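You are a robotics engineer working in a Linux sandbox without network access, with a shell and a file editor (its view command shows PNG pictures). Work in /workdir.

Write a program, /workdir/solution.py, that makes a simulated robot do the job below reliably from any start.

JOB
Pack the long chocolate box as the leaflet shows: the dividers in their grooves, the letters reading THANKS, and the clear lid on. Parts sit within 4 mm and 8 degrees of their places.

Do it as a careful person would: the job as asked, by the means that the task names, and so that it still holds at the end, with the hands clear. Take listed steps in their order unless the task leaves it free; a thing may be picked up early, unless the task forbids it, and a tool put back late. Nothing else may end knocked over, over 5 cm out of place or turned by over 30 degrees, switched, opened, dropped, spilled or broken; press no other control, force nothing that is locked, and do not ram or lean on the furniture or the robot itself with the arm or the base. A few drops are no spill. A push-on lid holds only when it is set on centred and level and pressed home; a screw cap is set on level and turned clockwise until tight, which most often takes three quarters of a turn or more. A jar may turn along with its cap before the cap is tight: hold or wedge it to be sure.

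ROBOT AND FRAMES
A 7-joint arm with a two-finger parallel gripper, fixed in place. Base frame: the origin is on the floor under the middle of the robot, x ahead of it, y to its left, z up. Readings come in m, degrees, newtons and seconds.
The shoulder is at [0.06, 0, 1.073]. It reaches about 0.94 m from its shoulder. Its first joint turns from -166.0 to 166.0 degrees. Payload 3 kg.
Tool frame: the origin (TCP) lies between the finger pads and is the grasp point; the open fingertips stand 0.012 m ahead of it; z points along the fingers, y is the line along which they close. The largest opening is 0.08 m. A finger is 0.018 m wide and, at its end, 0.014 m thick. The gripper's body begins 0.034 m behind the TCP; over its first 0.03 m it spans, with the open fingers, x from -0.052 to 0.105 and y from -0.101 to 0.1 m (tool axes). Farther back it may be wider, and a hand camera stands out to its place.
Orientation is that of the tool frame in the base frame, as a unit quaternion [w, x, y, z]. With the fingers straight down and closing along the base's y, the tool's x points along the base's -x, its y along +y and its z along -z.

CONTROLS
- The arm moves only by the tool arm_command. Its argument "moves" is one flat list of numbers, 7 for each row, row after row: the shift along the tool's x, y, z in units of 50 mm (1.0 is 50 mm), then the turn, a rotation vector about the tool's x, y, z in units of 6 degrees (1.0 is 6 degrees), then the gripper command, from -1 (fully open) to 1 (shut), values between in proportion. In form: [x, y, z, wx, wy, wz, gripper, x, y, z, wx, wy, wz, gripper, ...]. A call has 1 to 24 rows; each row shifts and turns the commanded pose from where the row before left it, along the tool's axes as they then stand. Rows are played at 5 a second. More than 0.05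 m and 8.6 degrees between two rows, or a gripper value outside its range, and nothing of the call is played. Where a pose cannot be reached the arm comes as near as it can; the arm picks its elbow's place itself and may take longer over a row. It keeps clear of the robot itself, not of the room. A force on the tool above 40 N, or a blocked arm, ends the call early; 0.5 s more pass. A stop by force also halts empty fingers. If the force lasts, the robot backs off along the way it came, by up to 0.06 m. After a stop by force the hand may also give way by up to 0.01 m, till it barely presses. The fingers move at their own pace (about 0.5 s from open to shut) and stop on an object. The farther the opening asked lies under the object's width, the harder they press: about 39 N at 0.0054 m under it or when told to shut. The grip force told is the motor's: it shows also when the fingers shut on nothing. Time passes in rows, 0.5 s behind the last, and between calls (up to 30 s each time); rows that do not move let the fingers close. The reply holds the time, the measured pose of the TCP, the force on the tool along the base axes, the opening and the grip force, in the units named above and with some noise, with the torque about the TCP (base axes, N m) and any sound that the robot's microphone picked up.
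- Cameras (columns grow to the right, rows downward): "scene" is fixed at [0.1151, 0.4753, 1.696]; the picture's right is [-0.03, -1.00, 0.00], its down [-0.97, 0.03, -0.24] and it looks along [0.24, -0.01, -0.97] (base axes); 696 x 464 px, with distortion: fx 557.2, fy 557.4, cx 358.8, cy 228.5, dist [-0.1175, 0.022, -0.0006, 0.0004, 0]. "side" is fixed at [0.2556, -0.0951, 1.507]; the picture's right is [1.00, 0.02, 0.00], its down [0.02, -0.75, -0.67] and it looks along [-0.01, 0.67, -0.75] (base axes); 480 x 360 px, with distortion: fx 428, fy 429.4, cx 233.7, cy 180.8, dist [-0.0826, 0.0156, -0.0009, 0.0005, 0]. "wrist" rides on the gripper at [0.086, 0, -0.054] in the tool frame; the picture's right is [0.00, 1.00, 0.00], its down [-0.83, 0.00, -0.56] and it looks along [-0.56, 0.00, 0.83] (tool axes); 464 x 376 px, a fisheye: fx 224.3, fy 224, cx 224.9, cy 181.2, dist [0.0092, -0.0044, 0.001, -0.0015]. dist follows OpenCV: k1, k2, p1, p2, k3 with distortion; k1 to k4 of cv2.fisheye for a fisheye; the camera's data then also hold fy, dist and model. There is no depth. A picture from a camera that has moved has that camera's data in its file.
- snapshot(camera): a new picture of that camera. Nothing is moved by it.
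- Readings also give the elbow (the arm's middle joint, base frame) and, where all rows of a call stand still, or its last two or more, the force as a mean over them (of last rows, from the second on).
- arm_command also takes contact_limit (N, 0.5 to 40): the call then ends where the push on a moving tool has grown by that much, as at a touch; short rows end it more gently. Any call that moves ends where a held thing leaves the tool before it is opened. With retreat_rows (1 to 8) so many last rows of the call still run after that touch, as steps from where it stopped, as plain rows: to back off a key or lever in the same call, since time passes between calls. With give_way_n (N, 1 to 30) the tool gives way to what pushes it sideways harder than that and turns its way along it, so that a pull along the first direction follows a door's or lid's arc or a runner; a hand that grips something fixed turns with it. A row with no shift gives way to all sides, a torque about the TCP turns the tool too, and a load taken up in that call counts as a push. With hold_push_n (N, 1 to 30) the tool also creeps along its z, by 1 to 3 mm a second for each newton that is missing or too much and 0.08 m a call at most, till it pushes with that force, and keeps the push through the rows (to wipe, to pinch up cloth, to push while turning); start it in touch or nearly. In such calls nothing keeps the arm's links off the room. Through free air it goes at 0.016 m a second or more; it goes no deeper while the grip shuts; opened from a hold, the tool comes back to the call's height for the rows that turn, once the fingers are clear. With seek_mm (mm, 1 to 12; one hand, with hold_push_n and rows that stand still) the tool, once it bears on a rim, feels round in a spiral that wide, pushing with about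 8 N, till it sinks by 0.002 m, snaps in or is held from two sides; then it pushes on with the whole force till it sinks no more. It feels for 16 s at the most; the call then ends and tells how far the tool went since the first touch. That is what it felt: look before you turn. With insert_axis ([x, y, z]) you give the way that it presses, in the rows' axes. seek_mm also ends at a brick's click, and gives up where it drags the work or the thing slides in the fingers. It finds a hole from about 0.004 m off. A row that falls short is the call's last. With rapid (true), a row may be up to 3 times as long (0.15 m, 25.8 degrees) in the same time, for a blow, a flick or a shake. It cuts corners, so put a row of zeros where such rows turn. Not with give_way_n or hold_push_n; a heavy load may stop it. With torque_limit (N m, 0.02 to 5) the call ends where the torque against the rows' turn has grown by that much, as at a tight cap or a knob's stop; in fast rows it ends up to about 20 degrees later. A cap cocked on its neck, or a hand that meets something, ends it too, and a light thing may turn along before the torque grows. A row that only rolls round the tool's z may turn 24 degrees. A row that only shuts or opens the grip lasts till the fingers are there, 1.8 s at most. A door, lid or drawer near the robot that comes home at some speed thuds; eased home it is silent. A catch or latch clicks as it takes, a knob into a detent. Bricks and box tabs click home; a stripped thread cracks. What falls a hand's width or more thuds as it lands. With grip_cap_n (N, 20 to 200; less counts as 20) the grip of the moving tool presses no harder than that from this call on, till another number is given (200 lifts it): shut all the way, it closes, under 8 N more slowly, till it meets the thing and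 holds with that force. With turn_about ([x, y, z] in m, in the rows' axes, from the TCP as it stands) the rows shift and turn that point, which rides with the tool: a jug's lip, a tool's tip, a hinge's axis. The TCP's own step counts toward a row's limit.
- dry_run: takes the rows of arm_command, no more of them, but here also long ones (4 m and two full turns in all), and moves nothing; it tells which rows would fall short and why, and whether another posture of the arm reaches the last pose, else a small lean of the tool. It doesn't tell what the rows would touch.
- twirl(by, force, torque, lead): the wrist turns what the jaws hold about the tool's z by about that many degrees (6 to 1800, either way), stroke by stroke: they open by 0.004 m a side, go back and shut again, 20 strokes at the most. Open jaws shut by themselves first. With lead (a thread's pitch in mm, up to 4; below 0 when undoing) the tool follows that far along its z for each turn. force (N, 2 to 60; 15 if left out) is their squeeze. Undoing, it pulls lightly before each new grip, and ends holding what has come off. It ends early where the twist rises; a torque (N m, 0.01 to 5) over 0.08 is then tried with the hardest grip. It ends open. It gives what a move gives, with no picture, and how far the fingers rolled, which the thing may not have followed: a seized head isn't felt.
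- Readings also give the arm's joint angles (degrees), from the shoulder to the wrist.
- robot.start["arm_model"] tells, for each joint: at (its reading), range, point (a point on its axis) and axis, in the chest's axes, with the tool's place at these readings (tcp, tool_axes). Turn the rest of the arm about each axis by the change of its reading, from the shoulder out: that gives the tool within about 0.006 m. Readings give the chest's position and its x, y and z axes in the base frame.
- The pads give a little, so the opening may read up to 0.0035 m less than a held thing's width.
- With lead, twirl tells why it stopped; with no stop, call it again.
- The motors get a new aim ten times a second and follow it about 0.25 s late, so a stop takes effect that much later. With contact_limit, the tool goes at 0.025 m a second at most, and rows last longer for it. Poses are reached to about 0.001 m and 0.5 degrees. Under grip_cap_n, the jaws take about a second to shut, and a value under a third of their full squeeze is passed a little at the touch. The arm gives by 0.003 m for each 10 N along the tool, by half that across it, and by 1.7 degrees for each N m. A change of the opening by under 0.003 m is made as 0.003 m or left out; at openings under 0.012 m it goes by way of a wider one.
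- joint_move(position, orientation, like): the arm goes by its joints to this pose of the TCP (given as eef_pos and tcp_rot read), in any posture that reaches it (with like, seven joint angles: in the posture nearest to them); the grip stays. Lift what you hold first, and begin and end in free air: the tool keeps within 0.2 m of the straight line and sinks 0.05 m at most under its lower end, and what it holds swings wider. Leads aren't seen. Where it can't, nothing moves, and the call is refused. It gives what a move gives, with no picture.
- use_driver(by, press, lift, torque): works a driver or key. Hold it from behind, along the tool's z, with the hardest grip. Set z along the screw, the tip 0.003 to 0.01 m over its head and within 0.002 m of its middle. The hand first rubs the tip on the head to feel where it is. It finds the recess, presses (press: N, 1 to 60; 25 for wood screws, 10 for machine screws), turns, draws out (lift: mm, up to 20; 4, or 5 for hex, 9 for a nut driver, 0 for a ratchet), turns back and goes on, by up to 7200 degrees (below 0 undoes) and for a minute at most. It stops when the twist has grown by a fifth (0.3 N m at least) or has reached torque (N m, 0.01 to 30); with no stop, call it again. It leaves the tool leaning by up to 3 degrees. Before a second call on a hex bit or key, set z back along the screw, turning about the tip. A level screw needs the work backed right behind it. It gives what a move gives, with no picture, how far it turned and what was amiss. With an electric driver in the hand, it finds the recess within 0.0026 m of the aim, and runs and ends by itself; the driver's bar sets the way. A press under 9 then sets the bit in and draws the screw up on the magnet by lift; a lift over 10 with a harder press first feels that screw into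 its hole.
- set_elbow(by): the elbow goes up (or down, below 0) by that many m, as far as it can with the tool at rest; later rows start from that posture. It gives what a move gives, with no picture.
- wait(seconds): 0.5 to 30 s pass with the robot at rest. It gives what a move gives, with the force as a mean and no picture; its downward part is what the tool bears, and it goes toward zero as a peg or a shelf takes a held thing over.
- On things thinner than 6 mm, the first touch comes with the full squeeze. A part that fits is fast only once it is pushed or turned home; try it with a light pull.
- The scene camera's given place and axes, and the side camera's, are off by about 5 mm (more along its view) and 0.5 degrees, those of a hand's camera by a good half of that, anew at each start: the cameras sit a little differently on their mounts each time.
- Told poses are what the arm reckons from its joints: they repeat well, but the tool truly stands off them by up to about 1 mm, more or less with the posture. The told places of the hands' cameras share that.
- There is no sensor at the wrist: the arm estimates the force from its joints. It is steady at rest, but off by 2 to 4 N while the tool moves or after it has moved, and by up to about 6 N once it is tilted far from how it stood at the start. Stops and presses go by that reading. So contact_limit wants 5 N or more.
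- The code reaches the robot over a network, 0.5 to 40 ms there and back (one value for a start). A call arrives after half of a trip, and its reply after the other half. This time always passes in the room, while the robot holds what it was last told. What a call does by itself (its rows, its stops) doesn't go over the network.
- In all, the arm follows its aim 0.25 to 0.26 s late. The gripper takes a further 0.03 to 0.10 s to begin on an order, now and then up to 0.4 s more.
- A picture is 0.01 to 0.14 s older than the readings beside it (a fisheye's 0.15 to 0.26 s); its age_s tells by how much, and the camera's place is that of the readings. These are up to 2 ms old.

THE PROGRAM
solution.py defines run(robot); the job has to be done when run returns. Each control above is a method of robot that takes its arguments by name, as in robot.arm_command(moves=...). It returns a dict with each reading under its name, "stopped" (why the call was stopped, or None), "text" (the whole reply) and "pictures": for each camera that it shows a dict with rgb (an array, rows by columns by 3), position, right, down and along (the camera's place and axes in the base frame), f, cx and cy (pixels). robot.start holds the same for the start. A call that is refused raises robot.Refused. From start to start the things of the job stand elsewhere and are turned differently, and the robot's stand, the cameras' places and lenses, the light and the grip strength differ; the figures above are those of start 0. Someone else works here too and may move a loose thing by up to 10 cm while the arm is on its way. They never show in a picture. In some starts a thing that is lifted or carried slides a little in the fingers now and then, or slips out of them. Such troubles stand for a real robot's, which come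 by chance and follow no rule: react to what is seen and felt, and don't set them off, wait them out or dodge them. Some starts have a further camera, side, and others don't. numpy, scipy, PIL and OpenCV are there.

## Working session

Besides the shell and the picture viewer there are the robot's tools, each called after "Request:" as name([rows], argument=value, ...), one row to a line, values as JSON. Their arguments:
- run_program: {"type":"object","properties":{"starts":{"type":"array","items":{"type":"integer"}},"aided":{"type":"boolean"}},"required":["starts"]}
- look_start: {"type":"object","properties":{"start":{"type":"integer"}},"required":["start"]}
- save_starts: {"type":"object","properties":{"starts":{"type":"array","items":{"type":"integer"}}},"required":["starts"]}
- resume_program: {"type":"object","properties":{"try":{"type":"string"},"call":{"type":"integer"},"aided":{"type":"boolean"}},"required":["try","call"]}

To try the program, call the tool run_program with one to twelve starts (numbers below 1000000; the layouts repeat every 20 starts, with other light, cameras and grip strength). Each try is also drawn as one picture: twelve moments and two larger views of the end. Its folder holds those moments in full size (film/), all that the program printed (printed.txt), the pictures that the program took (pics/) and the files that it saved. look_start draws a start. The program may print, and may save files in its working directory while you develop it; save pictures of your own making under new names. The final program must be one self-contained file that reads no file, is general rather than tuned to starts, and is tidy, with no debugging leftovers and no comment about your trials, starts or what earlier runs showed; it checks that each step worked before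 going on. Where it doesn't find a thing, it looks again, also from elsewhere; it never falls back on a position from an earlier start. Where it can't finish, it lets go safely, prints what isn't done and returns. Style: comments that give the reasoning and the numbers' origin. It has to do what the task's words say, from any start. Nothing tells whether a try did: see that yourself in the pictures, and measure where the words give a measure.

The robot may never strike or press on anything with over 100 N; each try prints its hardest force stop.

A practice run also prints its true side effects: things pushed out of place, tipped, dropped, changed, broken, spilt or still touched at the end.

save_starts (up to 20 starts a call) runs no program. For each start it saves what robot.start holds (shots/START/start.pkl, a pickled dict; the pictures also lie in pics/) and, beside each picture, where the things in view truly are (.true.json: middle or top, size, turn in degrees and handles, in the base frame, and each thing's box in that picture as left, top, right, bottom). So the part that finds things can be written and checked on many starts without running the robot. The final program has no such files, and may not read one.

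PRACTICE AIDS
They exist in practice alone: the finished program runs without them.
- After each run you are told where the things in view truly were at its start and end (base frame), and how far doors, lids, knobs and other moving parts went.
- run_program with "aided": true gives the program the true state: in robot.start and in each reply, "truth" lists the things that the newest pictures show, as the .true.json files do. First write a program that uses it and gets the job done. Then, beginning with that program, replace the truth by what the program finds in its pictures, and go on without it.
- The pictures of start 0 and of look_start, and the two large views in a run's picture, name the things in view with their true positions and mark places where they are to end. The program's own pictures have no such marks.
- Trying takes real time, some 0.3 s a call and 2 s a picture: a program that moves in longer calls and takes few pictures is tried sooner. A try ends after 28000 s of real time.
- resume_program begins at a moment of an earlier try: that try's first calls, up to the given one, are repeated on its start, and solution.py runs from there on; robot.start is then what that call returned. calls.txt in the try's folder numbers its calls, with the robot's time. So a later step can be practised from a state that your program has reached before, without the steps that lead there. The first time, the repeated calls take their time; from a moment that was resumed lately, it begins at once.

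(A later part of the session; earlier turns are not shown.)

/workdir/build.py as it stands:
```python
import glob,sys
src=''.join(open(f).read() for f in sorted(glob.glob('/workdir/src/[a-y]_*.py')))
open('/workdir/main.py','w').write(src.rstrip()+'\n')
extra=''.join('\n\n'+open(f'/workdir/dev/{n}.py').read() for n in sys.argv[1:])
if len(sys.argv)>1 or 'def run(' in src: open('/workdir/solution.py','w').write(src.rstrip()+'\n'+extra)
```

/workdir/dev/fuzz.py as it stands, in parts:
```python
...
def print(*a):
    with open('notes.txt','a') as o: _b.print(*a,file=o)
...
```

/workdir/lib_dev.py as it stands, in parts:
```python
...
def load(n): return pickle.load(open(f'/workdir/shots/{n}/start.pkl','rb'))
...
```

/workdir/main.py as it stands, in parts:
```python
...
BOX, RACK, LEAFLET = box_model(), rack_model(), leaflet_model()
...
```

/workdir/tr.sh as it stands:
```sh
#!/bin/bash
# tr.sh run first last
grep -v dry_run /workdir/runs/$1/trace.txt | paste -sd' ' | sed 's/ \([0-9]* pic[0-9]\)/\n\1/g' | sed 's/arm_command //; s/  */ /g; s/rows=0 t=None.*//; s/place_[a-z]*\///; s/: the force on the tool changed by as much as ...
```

Request:
run_program(starts=[250,251,252,253,254,255,256,257,258,259,263,265])

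```text
start 250: the program ran to its end; ended at 493 s after 416 calls; force stops 0; side effects: none; picture: runs/052_start250/film.png
truly, at the start (base frame, m): long chocolate box middle [0.343, 0.461, 0.729], turned 138.0 degrees; card divider middle [0.195, 0.625, 0.743], turned -51.0 degrees; card divider middle [0.223, 0.647, 0.743], turned -51.0 degrees; card divider middle [0.251, 0.67, 0.743], turned -51.0 degrees; card divider middle [0.279, 0.693, 0.743], turned -51.0 degrees; card divider middle [0.306, 0.715, 0.743], turned -51.0 degrees; pink letter chocolate middle [0.616, 0.371, 0.74], turned 111.0 degrees; yellow letter chocolate middle [0.359, 0.315, 0.732], turned -71.0 degrees; green letter chocolate middle [0.541, 0.43, 0.74], turned 53.0 degrees; blue letter chocolate middle [0.45, 0.24, 0.732], turned -27.0 degrees; orange letter chocolate middle [0.513, 0.36, 0.74], turned 16.0 degrees; purple letter chocolate middle [0.294, 0.361, 0.732], turned -76.0 degrees; clear chocolate box lid middle [0.432, 0.567, 0.736], turned -37.0 degrees; divider rack middle [0.251, 0.67, 0.729], turned -51.0 degrees
truly, at the end (base frame, m): long chocolate box middle [0.346, 0.465, 0.729], turned 139.0 degrees; card divider middle [0.292, 0.512, 0.737], turned -131.0 degrees; card divider middle [0.319, 0.488, 0.737], turned -131.0 degrees; card divider middle [0.373, 0.441, 0.737], turned -131.0 degrees; card divider middle [0.399, 0.417, 0.737], turned -131.0 degrees; pink letter chocolate middle [0.279, 0.524, 0.736], turned -41.0 degrees; yellow letter chocolate middle [0.305, 0.5, 0.736], turned -41.0 degrees; green letter chocolate middle [0.332, 0.476, 0.736], turned -41.0 degrees; blue letter chocolate middle [0.36, 0.453, 0.736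], turned -41.0 degrees; orange letter chocolate middle [0.385, 0.429, 0.736], turned -41.0 degrees; purple letter chocolate middle [0.413, 0.406, 0.736], turned -41.0 degrees; clear chocolate box lid middle [0.345, 0.465, 0.74], turned -41.0 degrees; setting board middle [0.546, 0.349, 0.724], turned -42.0 degrees; divider rack middle [0.25, 0.67, 0.729], turned -51.0 degrees; chocolate leaflet middle [0.592, 0.671, 0.853], turned -46.0 degrees
truly, parts that move: top small-parts cabinet drawer slides from 0 (shut) to 315 (open) mm: 0 at the start, 0 to 0 on the way, 0 at the end
Trouble: the part slipped out of the fingers.
Trouble: the part slipped out of the fingers.
The box is packed.

start 251: the program ran to its end; ended at 461 s after 378 calls; force stops 0; side effects: none; picture: runs/052_start251/film.png
truly, at the start (base frame, m): long chocolate box middle [0.29, 0.528, 0.729], turned -44.0 degrees; card divider middle [0.059, 0.622, 0.743], turned -43.0 degrees; card divider middle [0.084, 0.649, 0.743], turned -43.0 degrees; card divider middle [0.108, 0.675, 0.743], turned -43.0 degrees; card divider middle [0.133, 0.701, 0.743], turned -43.0 degrees; card divider middle [0.158, 0.727, 0.743], turned -43.0 degrees; pink letter chocolate middle [0.5, 0.456, 0.74], turned -106.0 degrees; yellow letter chocolate middle [0.331, 0.333, 0.736], turned 139.0 degrees; green letter chocolate middle [0.276, 0.369, 0.732], turned -172.0 degrees; blue letter chocolate middle [0.13, 0.488, 0.732], turned 33.0 degrees; orange letter chocolate middle [0.519, 0.385, 0.74], turned 117.0 degrees; purple letter chocolate middle [0.182, 0.413, 0.732], turned 10.0 degrees; clear chocolate box lid middle [0.325, 0.624, 0.736], turned -42.0 degrees; divider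 rack middle [0.108, 0.675, 0.729], turned -43.0 degrees
truly, at the end (base frame, m): long chocolate box middle [0.292, 0.529, 0.729], turned -43.0 degrees; card divider middle [0.24, 0.577, 0.737], turned -133.0 degrees; card divider middle [0.266, 0.553, 0.737], turned -133.0 degrees; card divider middle [0.292, 0.529, 0.737], turned -133.0 degrees; card divider middle [0.318, 0.504, 0.737], turned -133.0 degrees; card divider middle [0.344, 0.479, 0.737], turned -133.0 degrees; pink letter chocolate middle [0.227, 0.589, 0.736], turned -43.0 degrees; yellow letter chocolate middle [0.253, 0.566, 0.736], turned 138.0 degrees; green letter chocolate middle [0.279, 0.541, 0.736], turned -43.0 degrees; blue letter chocolate middle [0.305, 0.516, 0.736], turned -44.0 degrees; orange letter chocolate middle [0.33, 0.493, 0.736], turned -44.0 degrees; purple letter chocolate middle [0.357, 0.467, 0.736], turned -43.0 degrees; clear chocolate box lid middle [0.291, 0.529, 0.74], turned -43.0 degrees; setting board middle [0.449, 0.373, 0.724], turned -51.0 degrees; divider rack middle [0.104, 0.671, 0.729], turned -43.0 degrees; chocolate leaflet middle [0.402, 0.782, 0.853], turned -44.0 degrees
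truly, parts that move: top small-parts cabinet drawer slides from 0 (shut) to 315 (open) mm: 0 at the start, 0 to 0 on the way, 0 at the end
The box is packed.

start 252: the program ran to its end; ended at 522 s after 409 calls; force stops 0; side effects: none; picture: runs/052_start252/film.png
truly, at the start (base frame, m): long chocolate box middle [0.074, 0.728, 0.729], turned 55.0 degrees; card divider middle [0.17, 0.562, 0.743], turned -50.0 degrees; card divider middle [0.198, 0.585, 0.743], turned -50.0 degrees; card divider middle [0.225, 0.608, 0.743], turned -50.0 degrees; card divider middle [0.253, 0.631, 0.743], turned -50.0 degrees; card divider middle [0.281, 0.654, 0.743], turned -50.0 degrees; pink letter chocolate middle [0.385, 0.306, 0.737], turned 157.0 degrees; yellow letter chocolate middle [0.4, 0.242, 0.732], turned -116.0 degrees; green letter chocolate middle [0.649, 0.467, 0.732], turned -34.0 degrees; blue letter chocolate middle [0.406, 0.398, 0.732], turned -84.0 degrees; orange letter chocolate middle [0.31, 0.55, 0.732], turned -122.0 degrees; purple letter chocolate middle [0.361, 0.438, 0.732], turned -47.0 degrees; clear chocolate box lid middle [0.442, 0.612, 0.736], turned -45.0 degrees; setting board middle [0.497, 0.355, 0.724], turned -47.0 degrees; divider rack middle [0.225, 0.608, 0.729], turned -50.0 degrees; chocolate leaflet middle [0.548, 0.716, 0.853], turned -46.0 degrees
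truly, at the end (base frame, m): long chocolate box middle [0.075, 0.729, 0.729], turned 52.0 degrees; card divider middle [0.118, 0.785, 0.737], turned -38.0 degrees; card divider middle [0.097, 0.757, 0.737], turned -38.0 degrees; card divider middle [0.075, 0.729, 0.737], turned -38.0 degrees; card divider middle [0.053, 0.701, 0.737], turned -38.0 degrees; card divider middle [0.032, 0.672, 0.737], turned -38.0 degrees; pink letter chocolate middle [0.129, 0.799, 0.736], turned -128.0 degrees; yellow letter chocolate middle [0.107, 0.771, 0.736], turned -128.0 degrees; green letter chocolate middle [0.087, 0.744, 0.736], turned -128.0 degrees; blue letter chocolate middle [0.065, 0.715, 0.736], turned -128.0 degrees; orange letter chocolate middle [0.042, 0.686, 0.736], turned -128.0 degrees; purple letter chocolate middle [0.021, 0.658, 0.736], turned 52.0 degrees; clear chocolate box lid middle [0.075, 0.728, 0.74], turned 52.0 degrees; divider rack middle [0.225, 0.608, 0.729], turned -51.0 degrees; peach wrapping sheet middle [-0.279, 0.562, 0.62], its own corners [[-0.456, 0.562, 0.62], [-0.279, 0.385, 0.62], [-0.103, 0.562, 0.62], [-0.279, 0.739, 0.62]], 100% lying open
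truly, parts that move: top small-parts cabinet drawer slides from 0 (shut) to 315 (open) mm: 0 at the start, 0 to 0 on the way, 0 at the end
The box is packed.

start 253: the program ran to its end; ended at 464 s after 382 calls; force stops 0; side effects: none; picture: runs/052_start253/film.png
truly, at the start (base frame, m): long chocolate box middle [0.288, 0.37, 0.729], turned -121.0 degrees; card divider middle [0.106, 0.584, 0.743], turned -8.0 degrees; card divider middle [0.111, 0.62, 0.743], turned -8.0 degrees; card divider middle [0.116, 0.656, 0.743], turned -8.0 degrees; card divider middle [0.122, 0.691, 0.743], turned -8.0 degrees; card divider middle [0.127, 0.727, 0.743], turned -8.0 degrees; pink letter chocolate middle [0.206, 0.437, 0.732], turned 16.0 degrees; yellow letter chocolate middle [0.483, 0.401, 0.74], turned -105.0 degrees; green letter chocolate middle [0.299, 0.201, 0.732], turned 27.0 degrees; blue letter chocolate middle [0.627, 0.438, 0.732], turned -83.0 degrees; orange letter chocolate middle [0.365, 0.183, 0.732], turned 58.0 degrees; purple letter chocolate middle [0.212, 0.51, 0.732], turned 18.0 degrees; clear chocolate box lid middle [0.348, 0.552, 0.736], turned -49.0 degrees; chocolate leaflet middle [0.462, 0.655, 0.853], turned -46.0 degrees; setting board middle [0.451, 0.3, 0.724], turned -46.0 degrees
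truly, at the end (base frame, m): long chocolate box middle [0.287, 0.368, 0.729], turned -121.0 degrees; card divider middle [0.323, 0.429, 0.737], turned -31.0 degrees; card divider middle [0.305, 0.399, 0.737], turned -31.0 degrees; card divider middle [0.287, 0.368, 0.737], turned -31.0 degrees; card divider middle [0.268, 0.338, 0.737], turned -31.0 degrees; card divider middle [0.25, 0.307, 0.737], turned -31.0 degrees; pink letter chocolate middle [0.332, 0.445, 0.736], turned -121.0 degrees; yellow letter chocolate middle [0.314, 0.414, 0.736], turned -120.0 degrees; green letter chocolate middle [0.297, 0.384, 0.736], turned -121.0 degrees; blue letter chocolate middle [0.278, 0.354, 0.736], turned -121.0 degrees; orange letter chocolate middle [0.26, 0.323, 0.736], turned -121.0 degrees; purple letter chocolate middle [0.241, 0.292, 0.736], turned 59.0 degrees; clear chocolate box lid middle [0.287, 0.369, 0.74], turned -121.0 degrees; setting board middle [0.451, 0.3, 0.724], turned -46.0 degrees; divider rack middle [0.116, 0.654, 0.729], turned -8.0 degrees; chocolate leaflet middle [0.462, 0.655, 0.853], turned -46.0 degrees
The box is packed.

start 254: the program ran to its end; ended at 576 s after 481 calls; force stops 0; side effects: none; picture: runs/052_start254/film.png
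truly, at the start (base frame, m): long chocolate box middle [0.321, 0.639, 0.729], turned 123.0 degrees; card divider middle [0.103, 0.727, 0.743], turned -57.0 degrees; card divider middle [0.133, 0.747, 0.743], turned -57.0 degrees; card divider middle [0.163, 0.767, 0.743], turned -57.0 degrees; card divider middle [0.193, 0.786, 0.743], turned -57.0 degrees; card divider middle [0.223, 0.806, 0.743], turned -57.0 degrees; pink letter chocolate middle [0.611, 0.508, 0.732], turned 105.0 degrees; yellow letter chocolate middle [0.192, 0.579, 0.732], turned 107.0 degrees; green letter chocolate middle [0.39, 0.399, 0.739], turned -14.0 degrees; blue letter chocolate middle [0.25, 0.484, 0.732], turned -56.0 degrees; orange letter chocolate middle [0.305, 0.422, 0.732], turned -168.0 degrees; purple letter chocolate middle [0.476, 0.561, 0.732], turned -2.0 degrees; clear chocolate box lid middle [0.428, 0.698, 0.736], turned -46.0 degrees; divider rack middle [0.163, 0.767, 0.729], turned -57.0 degrees
truly, at the end (base frame, m): long chocolate box middle [0.322, 0.639, 0.729], turned 123.0 degrees; card divider middle [0.283, 0.698, 0.737], turned -147.0 degrees; card divider middle [0.303, 0.668, 0.737], turned -147.0 degrees; card divider middle [0.322, 0.639, 0.737], turned -147.0 degrees; card divider middle [0.341, 0.609, 0.737], turned -147.0 degrees; card divider middle [0.361, 0.579, 0.737], turned -147.0 degrees; pink letter chocolate middle [0.273, 0.713, 0.736], turned -57.0 degrees; yellow letter chocolate middle [0.293, 0.683, 0.736], turned 124.0 degrees; green letter chocolate middle [0.313, 0.653, 0.736], turned -56.0 degrees; blue letter chocolate middle [0.331, 0.623, 0.736], turned -56.0 degrees; orange letter chocolate middle [0.351, 0.594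, 0.736], turned -57.0 degrees; purple letter chocolate middle [0.371, 0.563, 0.736], turned -57.0 degrees; clear chocolate box lid middle [0.322, 0.639, 0.74], turned -57.0 degrees; divider rack middle [0.161, 0.765, 0.729], turned -57.0 degrees; setting board middle [0.502, 0.438, 0.724], turned -45.0 degrees; chocolate leaflet middle [0.511, 0.82, 0.853], turned -44.0 degrees
truly, parts that move: top small-parts cabinet drawer slides from 0 (shut) to 315 (open) mm: 0 at the start, 0 to 0 on the way, 0 at the end
Trouble: the leaflet is not to be seen.
Trouble: the part slipped out of the fingers.
Trouble: the part slipped out of the fingers.
The box is packed.

start 255: the program ran to its end; ended at 498 s after 403 calls; force stops 0; side effects: none; picture: runs/052_start255/film.png
truly, at the start (base frame, m): long chocolate box middle [0.297, 0.354, 0.729], turned 139.0 degrees; card divider middle [0.144, 0.644, 0.743], turned -32.0 degrees; card divider middle [0.163, 0.675, 0.743], turned -32.0 degrees; card divider middle [0.182, 0.705, 0.743], turned -32.0 degrees; card divider middle [0.201, 0.736, 0.743], turned -32.0 degrees; card divider middle [0.22, 0.767, 0.743], turned -32.0 degrees; pink letter chocolate middle [0.35, 0.494, 0.732], turned 130.0 degrees; yellow letter chocolate middle [0.35, 0.57, 0.732], turned 109.0 degrees; green letter chocolate middle [0.25, 0.516, 0.732], turned 123.0 degrees; blue letter chocolate middle [0.251, 0.601, 0.732], turned -30.0 degrees; orange letter chocolate middle [0.168, 0.527, 0.732], turned 174.0 degrees; purple letter chocolate middle [0.529, 0.423, 0.74], turned -137.0 degrees; clear chocolate box lid middle [0.411, 0.638, 0.736], turned -42.0 degrees; setting board middle [0.48,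 0.395, 0.724], turned -42.0 degrees; sealed wafer carton middle [0.79, 0.2, 0.791], turned -60.0 degrees
truly, at the end (base frame, m): long chocolate box middle [0.298, 0.356, 0.729], turned 139.0 degrees; card divider middle [0.244, 0.402, 0.737], turned -131.0 degrees; card divider middle [0.271, 0.379, 0.737], turned -131.0 degrees; card divider middle [0.298, 0.355, 0.737], turned -131.0 degrees; card divider middle [0.325, 0.332, 0.737], turned -131.0 degrees; card divider middle [0.352, 0.309, 0.737], turned -131.0 degrees; pink letter chocolate middle [0.231, 0.414, 0.736], turned -41.0 degrees; yellow letter chocolate middle [0.258, 0.39, 0.736], turned 140.0 degrees; green letter chocolate middle [0.285, 0.367, 0.736], turned -40.0 degrees; blue letter chocolate middle [0.312, 0.344, 0.736], turned -41.0 degrees; orange letter chocolate middle [0.34, 0.321, 0.736], turned -41.0 degrees; purple letter chocolate middle [0.366, 0.297, 0.736], turned -41.0 degrees; clear chocolate box lid middle [0.298, 0.356, 0.74], turned -40.0 degrees; setting board middle [0.48, 0.395, 0.724], turned -42.0 degrees; divider rack middle [0.18, 0.703, 0.729], turned -32.0 degrees
truly, parts that move: top small-parts cabinet drawer slides from 0 (shut) to 315 (open) mm: 0 at the start, 0 to 0 on the way, 0 at the end
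The box is packed.

start 256: the program ran to its end; ended at 465 s after 381 calls; force stops 0; side effects: none; picture: runs/052_start256/film.png
truly, at the start (base frame, m): long chocolate box middle [0.401, -0.257, 0.729], turned -136.0 degrees; card divider middle [0.458, 0.023, 0.743], turned -144.0 degrees; card divider middle [0.479, -0.006, 0.743], turned -144.0 degrees; card divider middle [0.5, -0.035, 0.743], turned -144.0 degrees; card divider middle [0.521, -0.064, 0.743], turned -144.0 degrees; card divider middle [0.542, -0.094, 0.743], turned -144.0 degrees; pink letter chocolate middle [0.176, -0.271, 0.732], turned -7.0 degrees; yellow letter chocolate middle [0.321, -0.239, 0.732], turned -98.0 degrees; green letter chocolate middle [0.226, -0.228, 0.732], turned -35.0 degrees; blue letter chocolate middle [0.347, -0.518, 0.732], turned 13.0 degrees; orange letter chocolate middle [0.403, -0.352, 0.732], turned 140.0 degrees; purple letter chocolate middle [0.334, -0.125, 0.732], turned -16.0 degrees; clear chocolate box lid middle [0.505, -0.334, 0.736], turned -134.0 degrees; divider rack middle [0.5, -0.035, 0.729], turned -144.0 degrees
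truly, at the end (base frame, m): long chocolate box middle [0.404, -0.259, 0.729], turned -136.0 degrees; card divider middle [0.455, -0.21, 0.737], turned 134.0 degrees; card divider middle [0.429, -0.234, 0.737], turned 134.0 degrees; card divider middle [0.378, -0.284, 0.737], turned 134.0 degrees; card divider middle [0.353, -0.309, 0.737], turned 134.0 degrees; pink letter chocolate middle [0.469, -0.197, 0.736], turned -136.0 degrees; yellow letter chocolate middle [0.442, -0.223, 0.736], turned -136.0 degrees; green letter chocolate middle [0.417, -0.247, 0.736], turned -135.0 degrees; blue letter chocolate middle [0.392, -0.272, 0.736], turned 43.0 degrees; orange letter chocolate middle [0.366, -0.296, 0.736], turned -136.0 degrees; purple letter chocolate middle [0.34, -0.321, 0.736], turned 43.0 degrees; clear chocolate box lid middle [0.404, -0.259, 0.74], turned -136.0 degrees; setting board middle [0.262, -0.396, 0.724], turned -135.0 degrees; divider rack middle [0.5, -0.035, 0.729], turned -145.0 degrees; chocolate leaflet middle [0.593, -0.471, 0.853], turned -135.0 degrees
truly, parts that move: top small-parts cabinet drawer slides from 0 (shut) to 315 (open) mm: 0 at the start, 0 to 0 on the way, 0 at the end
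The box is packed.

start 257: the program ran to its end; ended at 515 s after 433 calls; force stops 0; side effects: none; picture: runs/052_start257/film.png
truly, at the start (base frame, m): long chocolate box middle [0.375, 0.427, 0.729], turned 52.0 degrees; card divider middle [0.158, 0.615, 0.743], turned -77.0 degrees; card divider middle [0.193, 0.624, 0.743], turned -77.0 degrees; card divider middle [0.228, 0.632, 0.743], turned -77.0 degrees; card divider middle [0.263, 0.64, 0.743], turned -77.0 degrees; card divider middle [0.298, 0.649, 0.743], turned -77.0 degrees; pink letter chocolate middle [0.472, 0.329, 0.74], turned 0.0 degrees; yellow letter chocolate middle [0.435, 0.232, 0.732], turned 124.0 degrees; green letter chocolate middle [0.36, 0.539, 0.732], turned 117.0 degrees; blue letter chocolate middle [0.664, 0.439, 0.732], turned -121.0 degrees; orange letter chocolate middle [0.611, 0.47, 0.732], turned -17.0 degrees; purple letter chocolate middle [0.267, 0.489, 0.732], turned -144.0 degrees; clear chocolate box lid middle [0.442, 0.612, 0.736], turned -45.0 degrees; setting board middle [0.502, 0.368, 0.724], turned -45.0 degrees; sealed wafer carton middle [0.825, 0.165, 0.791], turned -59.0 degrees
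truly, at the end (base frame, m): long chocolate box middle [0.371, 0.428, 0.729], turned 51.0 degrees; card divider middle [0.417, 0.484, 0.737], turned -39.0 degrees; card divider middle [0.394, 0.456, 0.737], turned -39.0 degrees; card divider middle [0.372, 0.428, 0.737], turned -39.0 degrees; card divider middle [0.349, 0.401, 0.737], turned -39.0 degrees; card divider middle [0.326, 0.373, 0.737], turned -39.0 degrees; pink letter chocolate middle [0.428, 0.498, 0.736], turned -130.0 degrees; yellow letter chocolate middle [0.405, 0.47, 0.736], turned 51.0 degrees; green letter chocolate middle [0.383, 0.442, 0.736], turned -130.0 degrees; blue letter chocolate middle [0.36, 0.415, 0.736], turned -129.0 degrees; orange letter chocolate middle [0.337, 0.387, 0.736], turned -130.0 degrees; purple letter chocolate middle [0.316, 0.36, 0.736], turned -130.0 degrees; clear chocolate box lid middle [0.371, 0.429, 0.74], turned -129.0 degrees; divider rack middle [0.225, 0.631, 0.729], turned -77.0 degrees; setting board middle [0.502, 0.368, 0.724], turned -45.0 degrees; chocolate leaflet middle [0.565, 0.707, 0.853], turned -45.0 degrees
Trouble: the divider did not go in.
Trouble: the A is not to be seen.
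The box is packed.

start 258: the program ran to its end; ended at 528 s after 446 calls; force stops 0; side effects: none; picture: runs/052_start258/film.png
truly, at the start (base frame, m): long chocolate box middle [0.331, 0.426, 0.729], turned -160.0 degrees; card divider middle [0.135, 0.627, 0.743], turned -33.0 degrees; card divider middle [0.155, 0.657, 0.743], turned -33.0 degrees; card divider middle [0.175, 0.688, 0.743], turned -33.0 degrees; card divider middle [0.194, 0.718, 0.743], turned -33.0 degrees; card divider middle [0.214, 0.748, 0.743], turned -33.0 degrees; pink letter chocolate middle [0.253, 0.291, 0.732], turned -20.0 degrees; yellow letter chocolate middle [0.63, 0.448, 0.732], turned 160.0 degrees; green letter chocolate middle [0.368, 0.217, 0.732], turned -112.0 degrees; blue letter chocolate middle [0.191, 0.46, 0.732], turned 106.0 degrees; orange letter chocolate middle [0.593, 0.409, 0.732], turned -129.0 degrees; purple letter chocolate middle [0.476, 0.231, 0.737], turned -44.0 degrees; clear chocolate box lid middle [0.407, 0.576, 0.736], turned -45.0 degrees; setting board middle [0.467, 0.332, 0.724], turned -45.0 degrees; chocolate leaflet middle [0.503, 0.686, 0.853], turned -47.0 degrees; divider rack middle [0.175, 0.688, 0.729], turned -33.0 degrees
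truly, at the end (base frame, m): long chocolate box middle [0.33, 0.43, 0.729], turned -160.0 degrees; card divider middle [0.263, 0.405, 0.737], turned -70.0 degrees; card divider middle [0.296, 0.418, 0.737], turned -70.0 degrees; card divider middle [0.33, 0.43, 0.737], turned -70.0 degrees; card divider middle [0.364, 0.442, 0.737], turned -70.0 degrees; card divider middle [0.397, 0.454, 0.737], turned -70.0 degrees; pink letter chocolate middle [0.246, 0.4, 0.736], turned 20.0 degrees; yellow letter chocolate middle [0.279, 0.412, 0.736], turned 20.0 degrees; green letter chocolate middle [0.314, 0.424, 0.736], turned 20.0 degrees; blue letter chocolate middle [0.347, 0.437, 0.736], turned -160.0 degrees; orange letter chocolate middle [0.379, 0.447, 0.736], turned 21.0 degrees; purple letter chocolate middle [0.413, 0.461, 0.736], turned 20.0 degrees; clear chocolate box lid middle [0.329, 0.429, 0.74], turned 20.0 degrees; setting board middle [0.467, 0.332, 0.724], turned -45.0 degrees; divider rack middle [0.174, 0.687, 0.729], turned -32.0 degrees; chocolate leaflet middle [0.503, 0.686, 0.853], turned -47.0 degrees
Trouble: the part slipped out of the fingers.
Trouble: the part slipped out of the fingers.
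The box is packed.

start 259: the program ran to its end; ended at 423 s after 357 calls; force stops 0; side effects: none; picture: runs/052_start259/film.png
truly, at the start (base frame, m): long chocolate box middle [0.507, 0.18, 0.729], turned -90.0 degrees; card divider middle [0.494, 0.387, 0.743], turned -96.0 degrees; card divider middle [0.53, 0.383, 0.743], turned -96.0 degrees; card divider middle [0.565, 0.379, 0.743], turned -96.0 degrees; card divider middle [0.601, 0.375, 0.743], turned -96.0 degrees; card divider middle [0.637, 0.371, 0.743], turned -96.0 degrees; pink letter chocolate middle [0.435, 0.057, 0.732], turned 101.0 degrees; yellow letter chocolate middle [0.427, 0.254, 0.732], turned 167.0 degrees; green letter chocolate middle [0.639, -0.129, 0.739], turned -136.0 degrees; blue letter chocolate middle [0.612, 0.27, 0.732], turned 36.0 degrees; orange letter chocolate middle [0.588, 0.127, 0.732], turned -164.0 degrees; purple letter chocolate middle [0.583, 0.061, 0.732], turned -176.0 degrees; clear chocolate box lid middle [0.693, 0.173, 0.736], turned -90.0 degrees; divider rack middle [0.565, 0.379, 0.729], turned -96.0 degrees
truly, at the end (base frame, m): long chocolate box middle [0.511, 0.179, 0.729], turned -89.0 degrees; card divider middle [0.509, 0.25, 0.737], turned -179.0 degrees; card divider middle [0.51, 0.214, 0.737], turned -179.0 degrees; card divider middle [0.511, 0.179, 0.737], turned -179.0 degrees; card divider middle [0.511, 0.143, 0.737], turned -179.0 degrees; card divider middle [0.512, 0.108, 0.737], turned -179.0 degrees; pink letter chocolate middle [0.509, 0.267, 0.736], turned -89.0 degrees; yellow letter chocolate middle [0.51, 0.232, 0.736], turned 91.0 degrees; green letter chocolate middle [0.511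, 0.197, 0.736], turned -89.0 degrees; blue letter chocolate middle [0.511, 0.162, 0.736], turned 92.0 degrees; orange letter chocolate middle [0.512, 0.125, 0.736], turned -89.0 degrees; purple letter chocolate middle [0.512, 0.09, 0.736], turned -89.0 degrees; clear chocolate box lid middle [0.51, 0.179, 0.74], turned -89.0 degrees; divider rack middle [0.564, 0.379, 0.729], turned -96.0 degrees; setting board middle [0.55, -0.062, 0.724], turned -87.0 degrees; chocolate leaflet middle [0.843, 0.158, 0.853], turned -91.0 degrees
truly, parts that move: top small-parts cabinet drawer slides from 0 (shut) to 315 (open) mm: 0 at the start, 0 to 0 on the way, 0 at the end
The box is packed.

start 263: the program ran to its end; ended at 650 s after 539 calls; force stops 0; side effects: none; picture: runs/052_start263/film.png
truly, at the start (base frame, m): long chocolate box middle [0.333, 0.165, 0.729], turned -87.0 degrees; card divider middle [0.28, 0.33, 0.743], turned -86.0 degrees; card divider middle [0.315, 0.332, 0.743], turned -86.0 degrees; card divider middle [0.351, 0.335, 0.743], turned -86.0 degrees; card divider middle [0.387, 0.337, 0.743], turned -86.0 degrees; card divider middle [0.423, 0.339, 0.743], turned -86.0 degrees; pink letter chocolate middle [0.396, -0.18, 0.736], turned 174.0 degrees; yellow letter chocolate middle [0.36, -0.017, 0.736], turned -90.0 degrees; green letter chocolate middle [0.424, 0.069, 0.732], turned -21.0 degrees; blue letter chocolate middle [0.456, 0.006, 0.732], turned -167.0 degrees; orange letter chocolate middle [0.291, -0.025, 0.732], turned -74.0 degrees; purple letter chocolate middle [0.262, 0.029, 0.732], turned 77.0 degrees; clear chocolate box lid middle [0.55, 0.151, 0.736], turned -87.0 degrees; chocolate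 leaflet middle [0.699, 0.12, 0.853], turned -90.0 degrees; setting board middle [0.429, -0.102, 0.724], turned -93.0 degrees; divider rack middle [0.351, 0.335, 0.729], turned -86.0 degrees
truly, at the end (base frame, m): long chocolate box middle [0.345, 0.164, 0.729], turned -85.0 degrees; card divider middle [0.338, 0.234, 0.737], turned -175.0 degrees; card divider middle [0.342, 0.199, 0.737], turned -175.0 degrees; card divider middle [0.345, 0.163, 0.737], turned -175.0 degrees; card divider middle [0.349, 0.128, 0.737], turned -175.0 degrees; card divider middle [0.352, 0.093, 0.737], turned -175.0 degrees; pink letter chocolate middle [0.337, 0.253, 0.736], turned -84.0 degrees; yellow letter chocolate middle [0.34, 0.218, 0.736], turned -84.0 degrees; green letter chocolate middle [0.343, 0.181, 0.736], turned -84.0 degrees; blue letter chocolate middle [0.347, 0.146, 0.736], turned -85.0 degrees; orange letter chocolate middle [0.35, 0.11, 0.736], turned -86.0 degrees; purple letter chocolate middle [0.354, 0.075, 0.736], turned 96.0 degrees; clear chocolate box lid middle [0.345, 0.164, 0.74], turned -85.0 degrees; divider rack middle [0.352, 0.334, 0.729], turned -86.0 degrees; chocolate leaflet middle [0.699, 0.12, 0.853], turned -90.0 degrees; setting board middle [0.429, -0.102, 0.724], turned -93.0 degrees
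truly, parts that move: top small-parts cabinet drawer slides from 0 (shut) to 315 (open) mm: 0 at the start, 0 to 0 on the way, 0 at the end
Trouble: the part slipped out of the fingers.
Trouble: the part slipped out of the fingers.
The box is packed.

start 265: the program ran to its end; ended at 482 s after 409 calls; force stops 0; side effects: none; picture: runs/052_start265/film.png
truly, at the start (base frame, m): long chocolate box middle [0.394, -0.182, 0.729], turned -65.0 degrees; card divider middle [0.523, -0.041, 0.743], turned -149.0 degrees; card divider middle [0.541, -0.072, 0.743], turned -149.0 degrees; card divider middle [0.56, -0.102, 0.743], turned -149.0 degrees; card divider middle [0.579, -0.133, 0.743], turned -149.0 degrees; card divider middle [0.598, -0.164, 0.743], turned -149.0 degrees; pink letter chocolate middle [0.151, -0.29, 0.732], turned -153.0 degrees; yellow letter chocolate middle [0.177, -0.229, 0.732], turned -4.0 degrees; green letter chocolate middle [0.271, -0.244, 0.732], turned 60.0 degrees; blue letter chocolate middle [0.381, -0.494, 0.732], turned -7.0 degrees; orange letter chocolate middle [0.217, -0.464, 0.736], turned -140.0 degrees; purple letter chocolate middle [0.395, -0.327, 0.732], turned 138.0 degrees; clear chocolate box lid middle [0.505, -0.32, 0.736], turned -131.0 degrees; setting board middle [0.257, -0.391, 0.724], turned -134.0 degrees; chocolate leaflet middle [0.618, -0.443, 0.853], turned -135.0 degrees
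truly, at the end (base frame, m): long chocolate box middle [0.4, -0.18, 0.729], turned -65.0 degrees; card divider middle [0.37, -0.115, 0.737], turned -155.0 degrees; card divider middle [0.384, -0.148, 0.737], turned -155.0 degrees; card divider middle [0.4, -0.18, 0.737], turned -155.0 degrees; card divider middle [0.415, -0.212, 0.737], turned -155.0 degrees; card divider middle [0.43, -0.245, 0.737], turned -155.0 degrees; pink letter chocolate middle [0.363, -0.1, 0.736], turned -65.0 degrees; yellow letter chocolate middle [0.377, -0.131, 0.736], turned 115.0 degrees; green letter chocolate middle [0.392, -0.163, 0.736], turned -66.0 degrees; blue letter chocolate middle [0.408, -0.196, 0.736], turned 115.0 degrees; orange letter chocolate middle [0.422, -0.228, 0.736], turned -66.0 degrees; purple letter chocolate middle [0.436, -0.26, 0.736], turned 114.0 degrees; clear chocolate box lid middle [0.399, -0.179, 0.74], turned -65.0 degrees; divider rack middle [0.559, -0.1, 0.729], turned -149.0 degrees; chocolate leaflet middle [0.618, -0.443, 0.853], turned -135.0 degrees; setting board middle [0.257, -0.391, 0.724], turned -134.0 degrees
truly, parts that move: top small-parts cabinet drawer slides from 0 (shut) to 315 (open) mm: 0 at the start, 0 to 0 on the way, 0 at the end
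Trouble: the H did not go in.
The box is packed.
```

```bash
cd /workdir && python build.py; for d in runs/052_*; do echo $d: $(cat $d/printed.txt | cut -c1-150); done
```

```text
runs/052_start250: Trouble: the part slipped out of the fingers. Trouble: the part slipped out of the fingers. The box is packed.
runs/052_start251: The box is packed.
runs/052_start252: The box is packed.
runs/052_start253: The box is packed.
runs/052_start254: Trouble: the leaflet is not to be seen. Trouble: the part slipped out of the fingers. Trouble: the part slipped out of the fingers. The box is packed.
runs/052_start255: The box is packed.
runs/052_start256: The box is packed.
runs/052_start257: Trouble: the divider did not go in. Trouble: the A is not to be seen. The box is packed.
runs/052_start258: Trouble: the part slipped out of the fingers. Trouble: the part slipped out of the fingers. The box is packed.
runs/052_start259: The box is packed.
runs/052_start263: Trouble: the part slipped out of the fingers. Trouble: the part slipped out of the fingers. The box is packed.
runs/052_start265: Trouble: the H did not go in. The box is packed.
```

```bash
cd /workdir && cp -r src src_v11; for s in 250 254 258 263; do grep -h "left the tool" runs/052_start$s/trace.txt | cut -c1-150; done; ./tr.sh 052_start254 1 40 | cut -c1-150; sed -n '/^def find_leaflet/,/^def /p' src/d_survey.py
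```

```text
81 pic18 arm_command place_divider/insert/look_over/look_from/go/move rows=16 t=99.6 p=[0.2815, 0.6366, 0.7945] f=[1.0, 0.8, 2.0] w=0.0 J5=[-14.7, 40.
136 pic28 arm_command place_divider/fetch_divider/lift/move rows=4 t=165.9 p=[0.2787, 0.6922, 0.7957] f=[1.4, 0.4, 0.7] w=0.0 J5=[-19.2, 49.0] stopped
112 pic28 arm_command place_divider/fetch_divider/lift/move rows=4 t=135.6 p=[0.1615, 0.766, 0.7952] f=[-0.3, -2.0, 0.3] w=0.0 J5=[-8.9, 56.9] stopped
355 pic77 arm_command place_letter/insert/look_over/look_from/go/move rows=15 t=423.3 p=[0.312, 0.4559, 0.7947] f=[-0.2, 0.4, 0.2] w=0.0 J5=[2.4, 22.4
61 pic14 arm_command place_divider/insert/move rows=2 t=73.8 p=[0.2983, 0.4133, 0.7713] f=[-0.6, 0.5, 4.1] w=0.0 J5=[-2.5, 4.2] stopped in row 2: the 
311 pic64 arm_command place_letter/insert/look_over/look_from/go/move rows=16 t=364.6 p=[0.2989, 0.4673, 0.7957] f=[-0.4, 0.5, 1.6] w=0.002 J5=[34.7, 
221 pic48 arm_command place_letter/insert/move rows=4 t=268.4 p=[0.3422, 0.1859, 0.7991] f=[1.2, 0.3, -0.4] w=0.0108 J5=[-39.4, 20.1] stopped in row 4
279 pic60 arm_command place_letter/fetch_letter/set_down/lower/go/move rows=11 t=323.6 p=[0.5026, 0.3052, 0.7958] f=[1.4, 0.5, 0.2] w=0.0053 J5=[-51.8
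1 pic0 survey rows=2 t=0.9 p=[0.1957, 0.507, 1.0522] f=[0.0, 0.1, -0.1] w=0.08 J5=[0.0, 58.0] miss [0. 0. 0. 0. 0. 0.]
2 pic0 survey rows=2 t=1.9 p=[0.1957, 0.507, 1.0522] f=[-0.1, 0.0, -0.1] w=0.08 J5=[0.0, 58.0] miss [0. 0. 0. 0. 0. 0.]
4 pic0 survey/look_from/go rows=13 t=5.0 p=[0.0838, 0.5256, 1.0302] f=[-2.0, 0.5, -1.2] w=0.08 J5=[3.7, 74.0] miss [-0.5 0.1 -0.3 0. 0.2 -0.1]
5 pic1 snapshot survey/look_from 
7 pic1 survey/look_from/go rows=7 t=7.0 p=[0.2499, 0.4893, 1.03] f=[-0.6, -1.0, -0.4] w=0.08 J5=[-0.1, 74.2] miss [ 0.7 -0.9 0.2 -0.1 -0.3 0.1]
8 pic2 snapshot survey/look_from 
10 pic2 survey/look_from/go rows=7 t=8.9 p=[0.3951, 0.4042, 1.03] f=[-1.8, 0.5, 1.2] w=0.08 J5=[-3.8, 73.4] miss [ 0.5 0.1 0.1 -0.1 -0.3 0.1]
11 pic3 snapshot survey/look_from 
12 pic3 recover/search/survey rows=2 t=11.2 p=[0.3949, 0.4044, 1.03] f=[-1.9, 0.5, 1.2] w=0.08 J5=[-3.8, 73.4] miss [-0.1 0.3 -0. 0. 0. 0. ]
13 pic3 recover/search/survey rows=2 t=12.2 p=[0.3949, 0.4044, 1.03] f=[-1.8, 0.4, 1.1] w=0.08 J5=[-3.8, 73.4] miss [0. 0. 0. 0. 0. 0.]
15 pic3 recover/search/survey/look_from/go rows=13 t=15.3 p=[0.0833, 0.5247, 1.0299] f=[-1.1, -0.8, 0.1] w=0.08 J5=[3.8, 73.8] miss [0.4 0.2 0.2 0. 0.
16 pic4 snapshot recover/search/survey/look_from 
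18 pic4 recover/search/survey/look_from/go rows=7 t=17.3 p=[0.25, 0.4902, 1.0298] f=[-1.5, -1.5, 1.0] w=0.08 J5=[0.0, 74.8] miss [-0.2 -0.7 0.1 -0.2 0
19 pic5 snapshot recover/search/survey/look_from 
21 pic5 recover/search/survey/look_from/go rows=7 t=19.2 p=[0.3954, 0.4049, 1.0299] f=[-1.5, 0.2, 1.1] w=0.08 J5=[-3.9, 73.9] miss [-0.3 0. 0. 0. 0.2 
22 pic6 snapshot recover/search/survey/look_from 
24 pic6 recover/search/survey/look_from/go rows=7 t=21.2 p=[0.4516, 0.2535, 1.0295] f=[-2.9, -1.3, 0.0] w=0.08 J5=[-9.4, 68.9] miss [-0.9 -0.5 0.3 -0.
25 pic7 snapshot recover/search/survey/look_from 
27 pic7 recover/search/survey/look_from/go rows=9 t=23.5 p=[0.2816, 0.3398, 1.0299] f=[-1.3, -0.4, 0.5] w=0.08 J5=[-4.0, 70.7] miss [-0.1 -0.1 0.1 0.1
28 pic8 snapshot recover/search/survey/look_from 
30 pic8 recover/search/survey/look_from/go rows=5 t=25.1 p=[0.1238, 0.3998, 1.0297] f=[-0.6, -0.6, -1.4] w=0.08 J5=[4.7, 70.8] miss [ 0.7 0.2 0.5 0.1 
31 pic9 snapshot recover/search/survey/look_from 
33 pic9 recover/search/survey/look_from/go rows=9 t=27.5 p=[-0.0591, 0.4493, 1.0301] f=[-1.6, -0.7, -0.5] w=0.08 J5=[10.3, 69.6] miss [ 0.5 -0.5 0. 0.
34 pic10 snapshot recover/search/survey/look_from 
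36 pic10 recover/search/survey/calibrate/look_from/go rows=17 t=34.5 p=[0.3242, 0.6548, 0.8616] f=[-2.2, -1.3, -1.2] w=0.08 J5=[-11.9, 94.7] miss [-0.
37 pic11 snapshot recover/search/survey/calibrate/look_from 
39 pic11 recover/search/survey/calibrate/look_from/go rows=16 t=38.2 p=[0.3021, 0.6384, 0.8243] f=[-1.3, -0.7, 0.0] w=0.08 J5=[7.2, 43.8] miss [ 0.8 0
40 pic12 snapshot recover/search/survey/calibrate/look_from 
def find_leaflet(chart):
    white, table = chart.layer(whiteness, 0), chart.layer(tableness, 0)
    return chart.find(LEAFLET, [(white, 1.5, [(-205, 205, 5, 30)]), (table, 0.5, [(-205, 205, -20, -5)]),
                                (white, -1, [(-205, 205, -20, -5)]),
                                (white, -0.7, [(218, 240, 0, 20), (-240, -218, 0, 20)])], 0.75, 360)


def find_box(chart, taken):
```

```bash
cd /workdir && sed -n '/    def find(self/,/^class \|^def /p' src/d_survey.py; cat > tlf.py <<'E'
from rp import *
for d in sorted(glob.glob('runs/052_*')+glob.glob('runs/03[34]_*')):
    F=pickle.load(open(d+'/fits.pkl','rb'))
    print(d[-3:],[round(f['out'][1],2) for f in F if len(f['model']['points'])==len(LEAFLET.points) and 'find' in f['caller']][:10],end='; ')
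E
python tlf.py | sed 's/np.float64//g'
```

```text
    def find(self, model, probes, least, span=180, height=0.0):
        """The best match whose edges then fit the pictures too, or None."""
        for guess in self.match(probes, span):
            where, share = fit(model, self.views, guess @ shift(z=height), (5, 5, 2, 0, 0, 2), self.blocks, 6)
            if share > least:
                return where
        return None


def block_probes(layer, x, y):
200 [(0.96), (0.97), (0.94), (0.94)]; 201 [(0.99), (0.99)]; 202 [(0.97), (0.97), (0.97)]; 203 [(0.92), (0.96), (0.95), (0.92)]; 204 [(0.9), (0.95), (0.98), (0.84)]; 205 [(0.85), (0.9), (0.94), (0.92)]; 206 [(0.96), (0.97), (0.98)]; 207 [(0.95), (0.97), (0.94), (0.94)]; 208 [(0.91), (0.97), (0.97)]; 209 [(0.97), (0.98), (0.95)]; 210 [(0.96), (0.97)]; 211 [(0.97), (0.99), (0.98), (0.98), (0.97)]; 212 [(0.95), (0.99), (0.98)]; 213 [(0.93), (0.93)]; 214 [(0.99), (0.98), (0.96)]; 215 [(0.99), (0.99)]; 216 [(0.94), (1.0), (0.99)]; 217 [(0.94), (0.97), (0.89)]; 218 [(0.97), (0.71), (0.98), (0.72), (0.7), (0.99)]; 219 [(0.99), (0.99), (0.84)]; 223 [(0.92), (0.94), (0.91)]; 224 [(0.89), (0.98), (0.93), (0.97)]; 229 [(0.93), (0.97), (0.9)]; 231 [(0.95), (0.97), (0.93)]; 250 [(0.99), (0.99)]; 251 [(0.81), (0.94), (0.91)]; 252 [(0.9), (0.85), (0.97)]; 253 [(0.94), (1.0), (0.99)]; 254 [(0.74), (0.54), (0.53), (0.96), (0.96), (0.94), (0.99)]; 255 [(0.95), (0.96), (0.96)]; 256 [(0.89), (0.92), (0.92)]; 257 [(0.85), (0.84), (0.85)]; 258 [(0.95), (0.99), (0.97)]; 259 [(0.97), (0.97), (0.98)]; 263 [(0.95), (0.96), (0.89)]; 265 [(0.89), (0.97), (0.92)]; 
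```

```bash
cd /workdir && python build.py log
```

```text
(no output)
```

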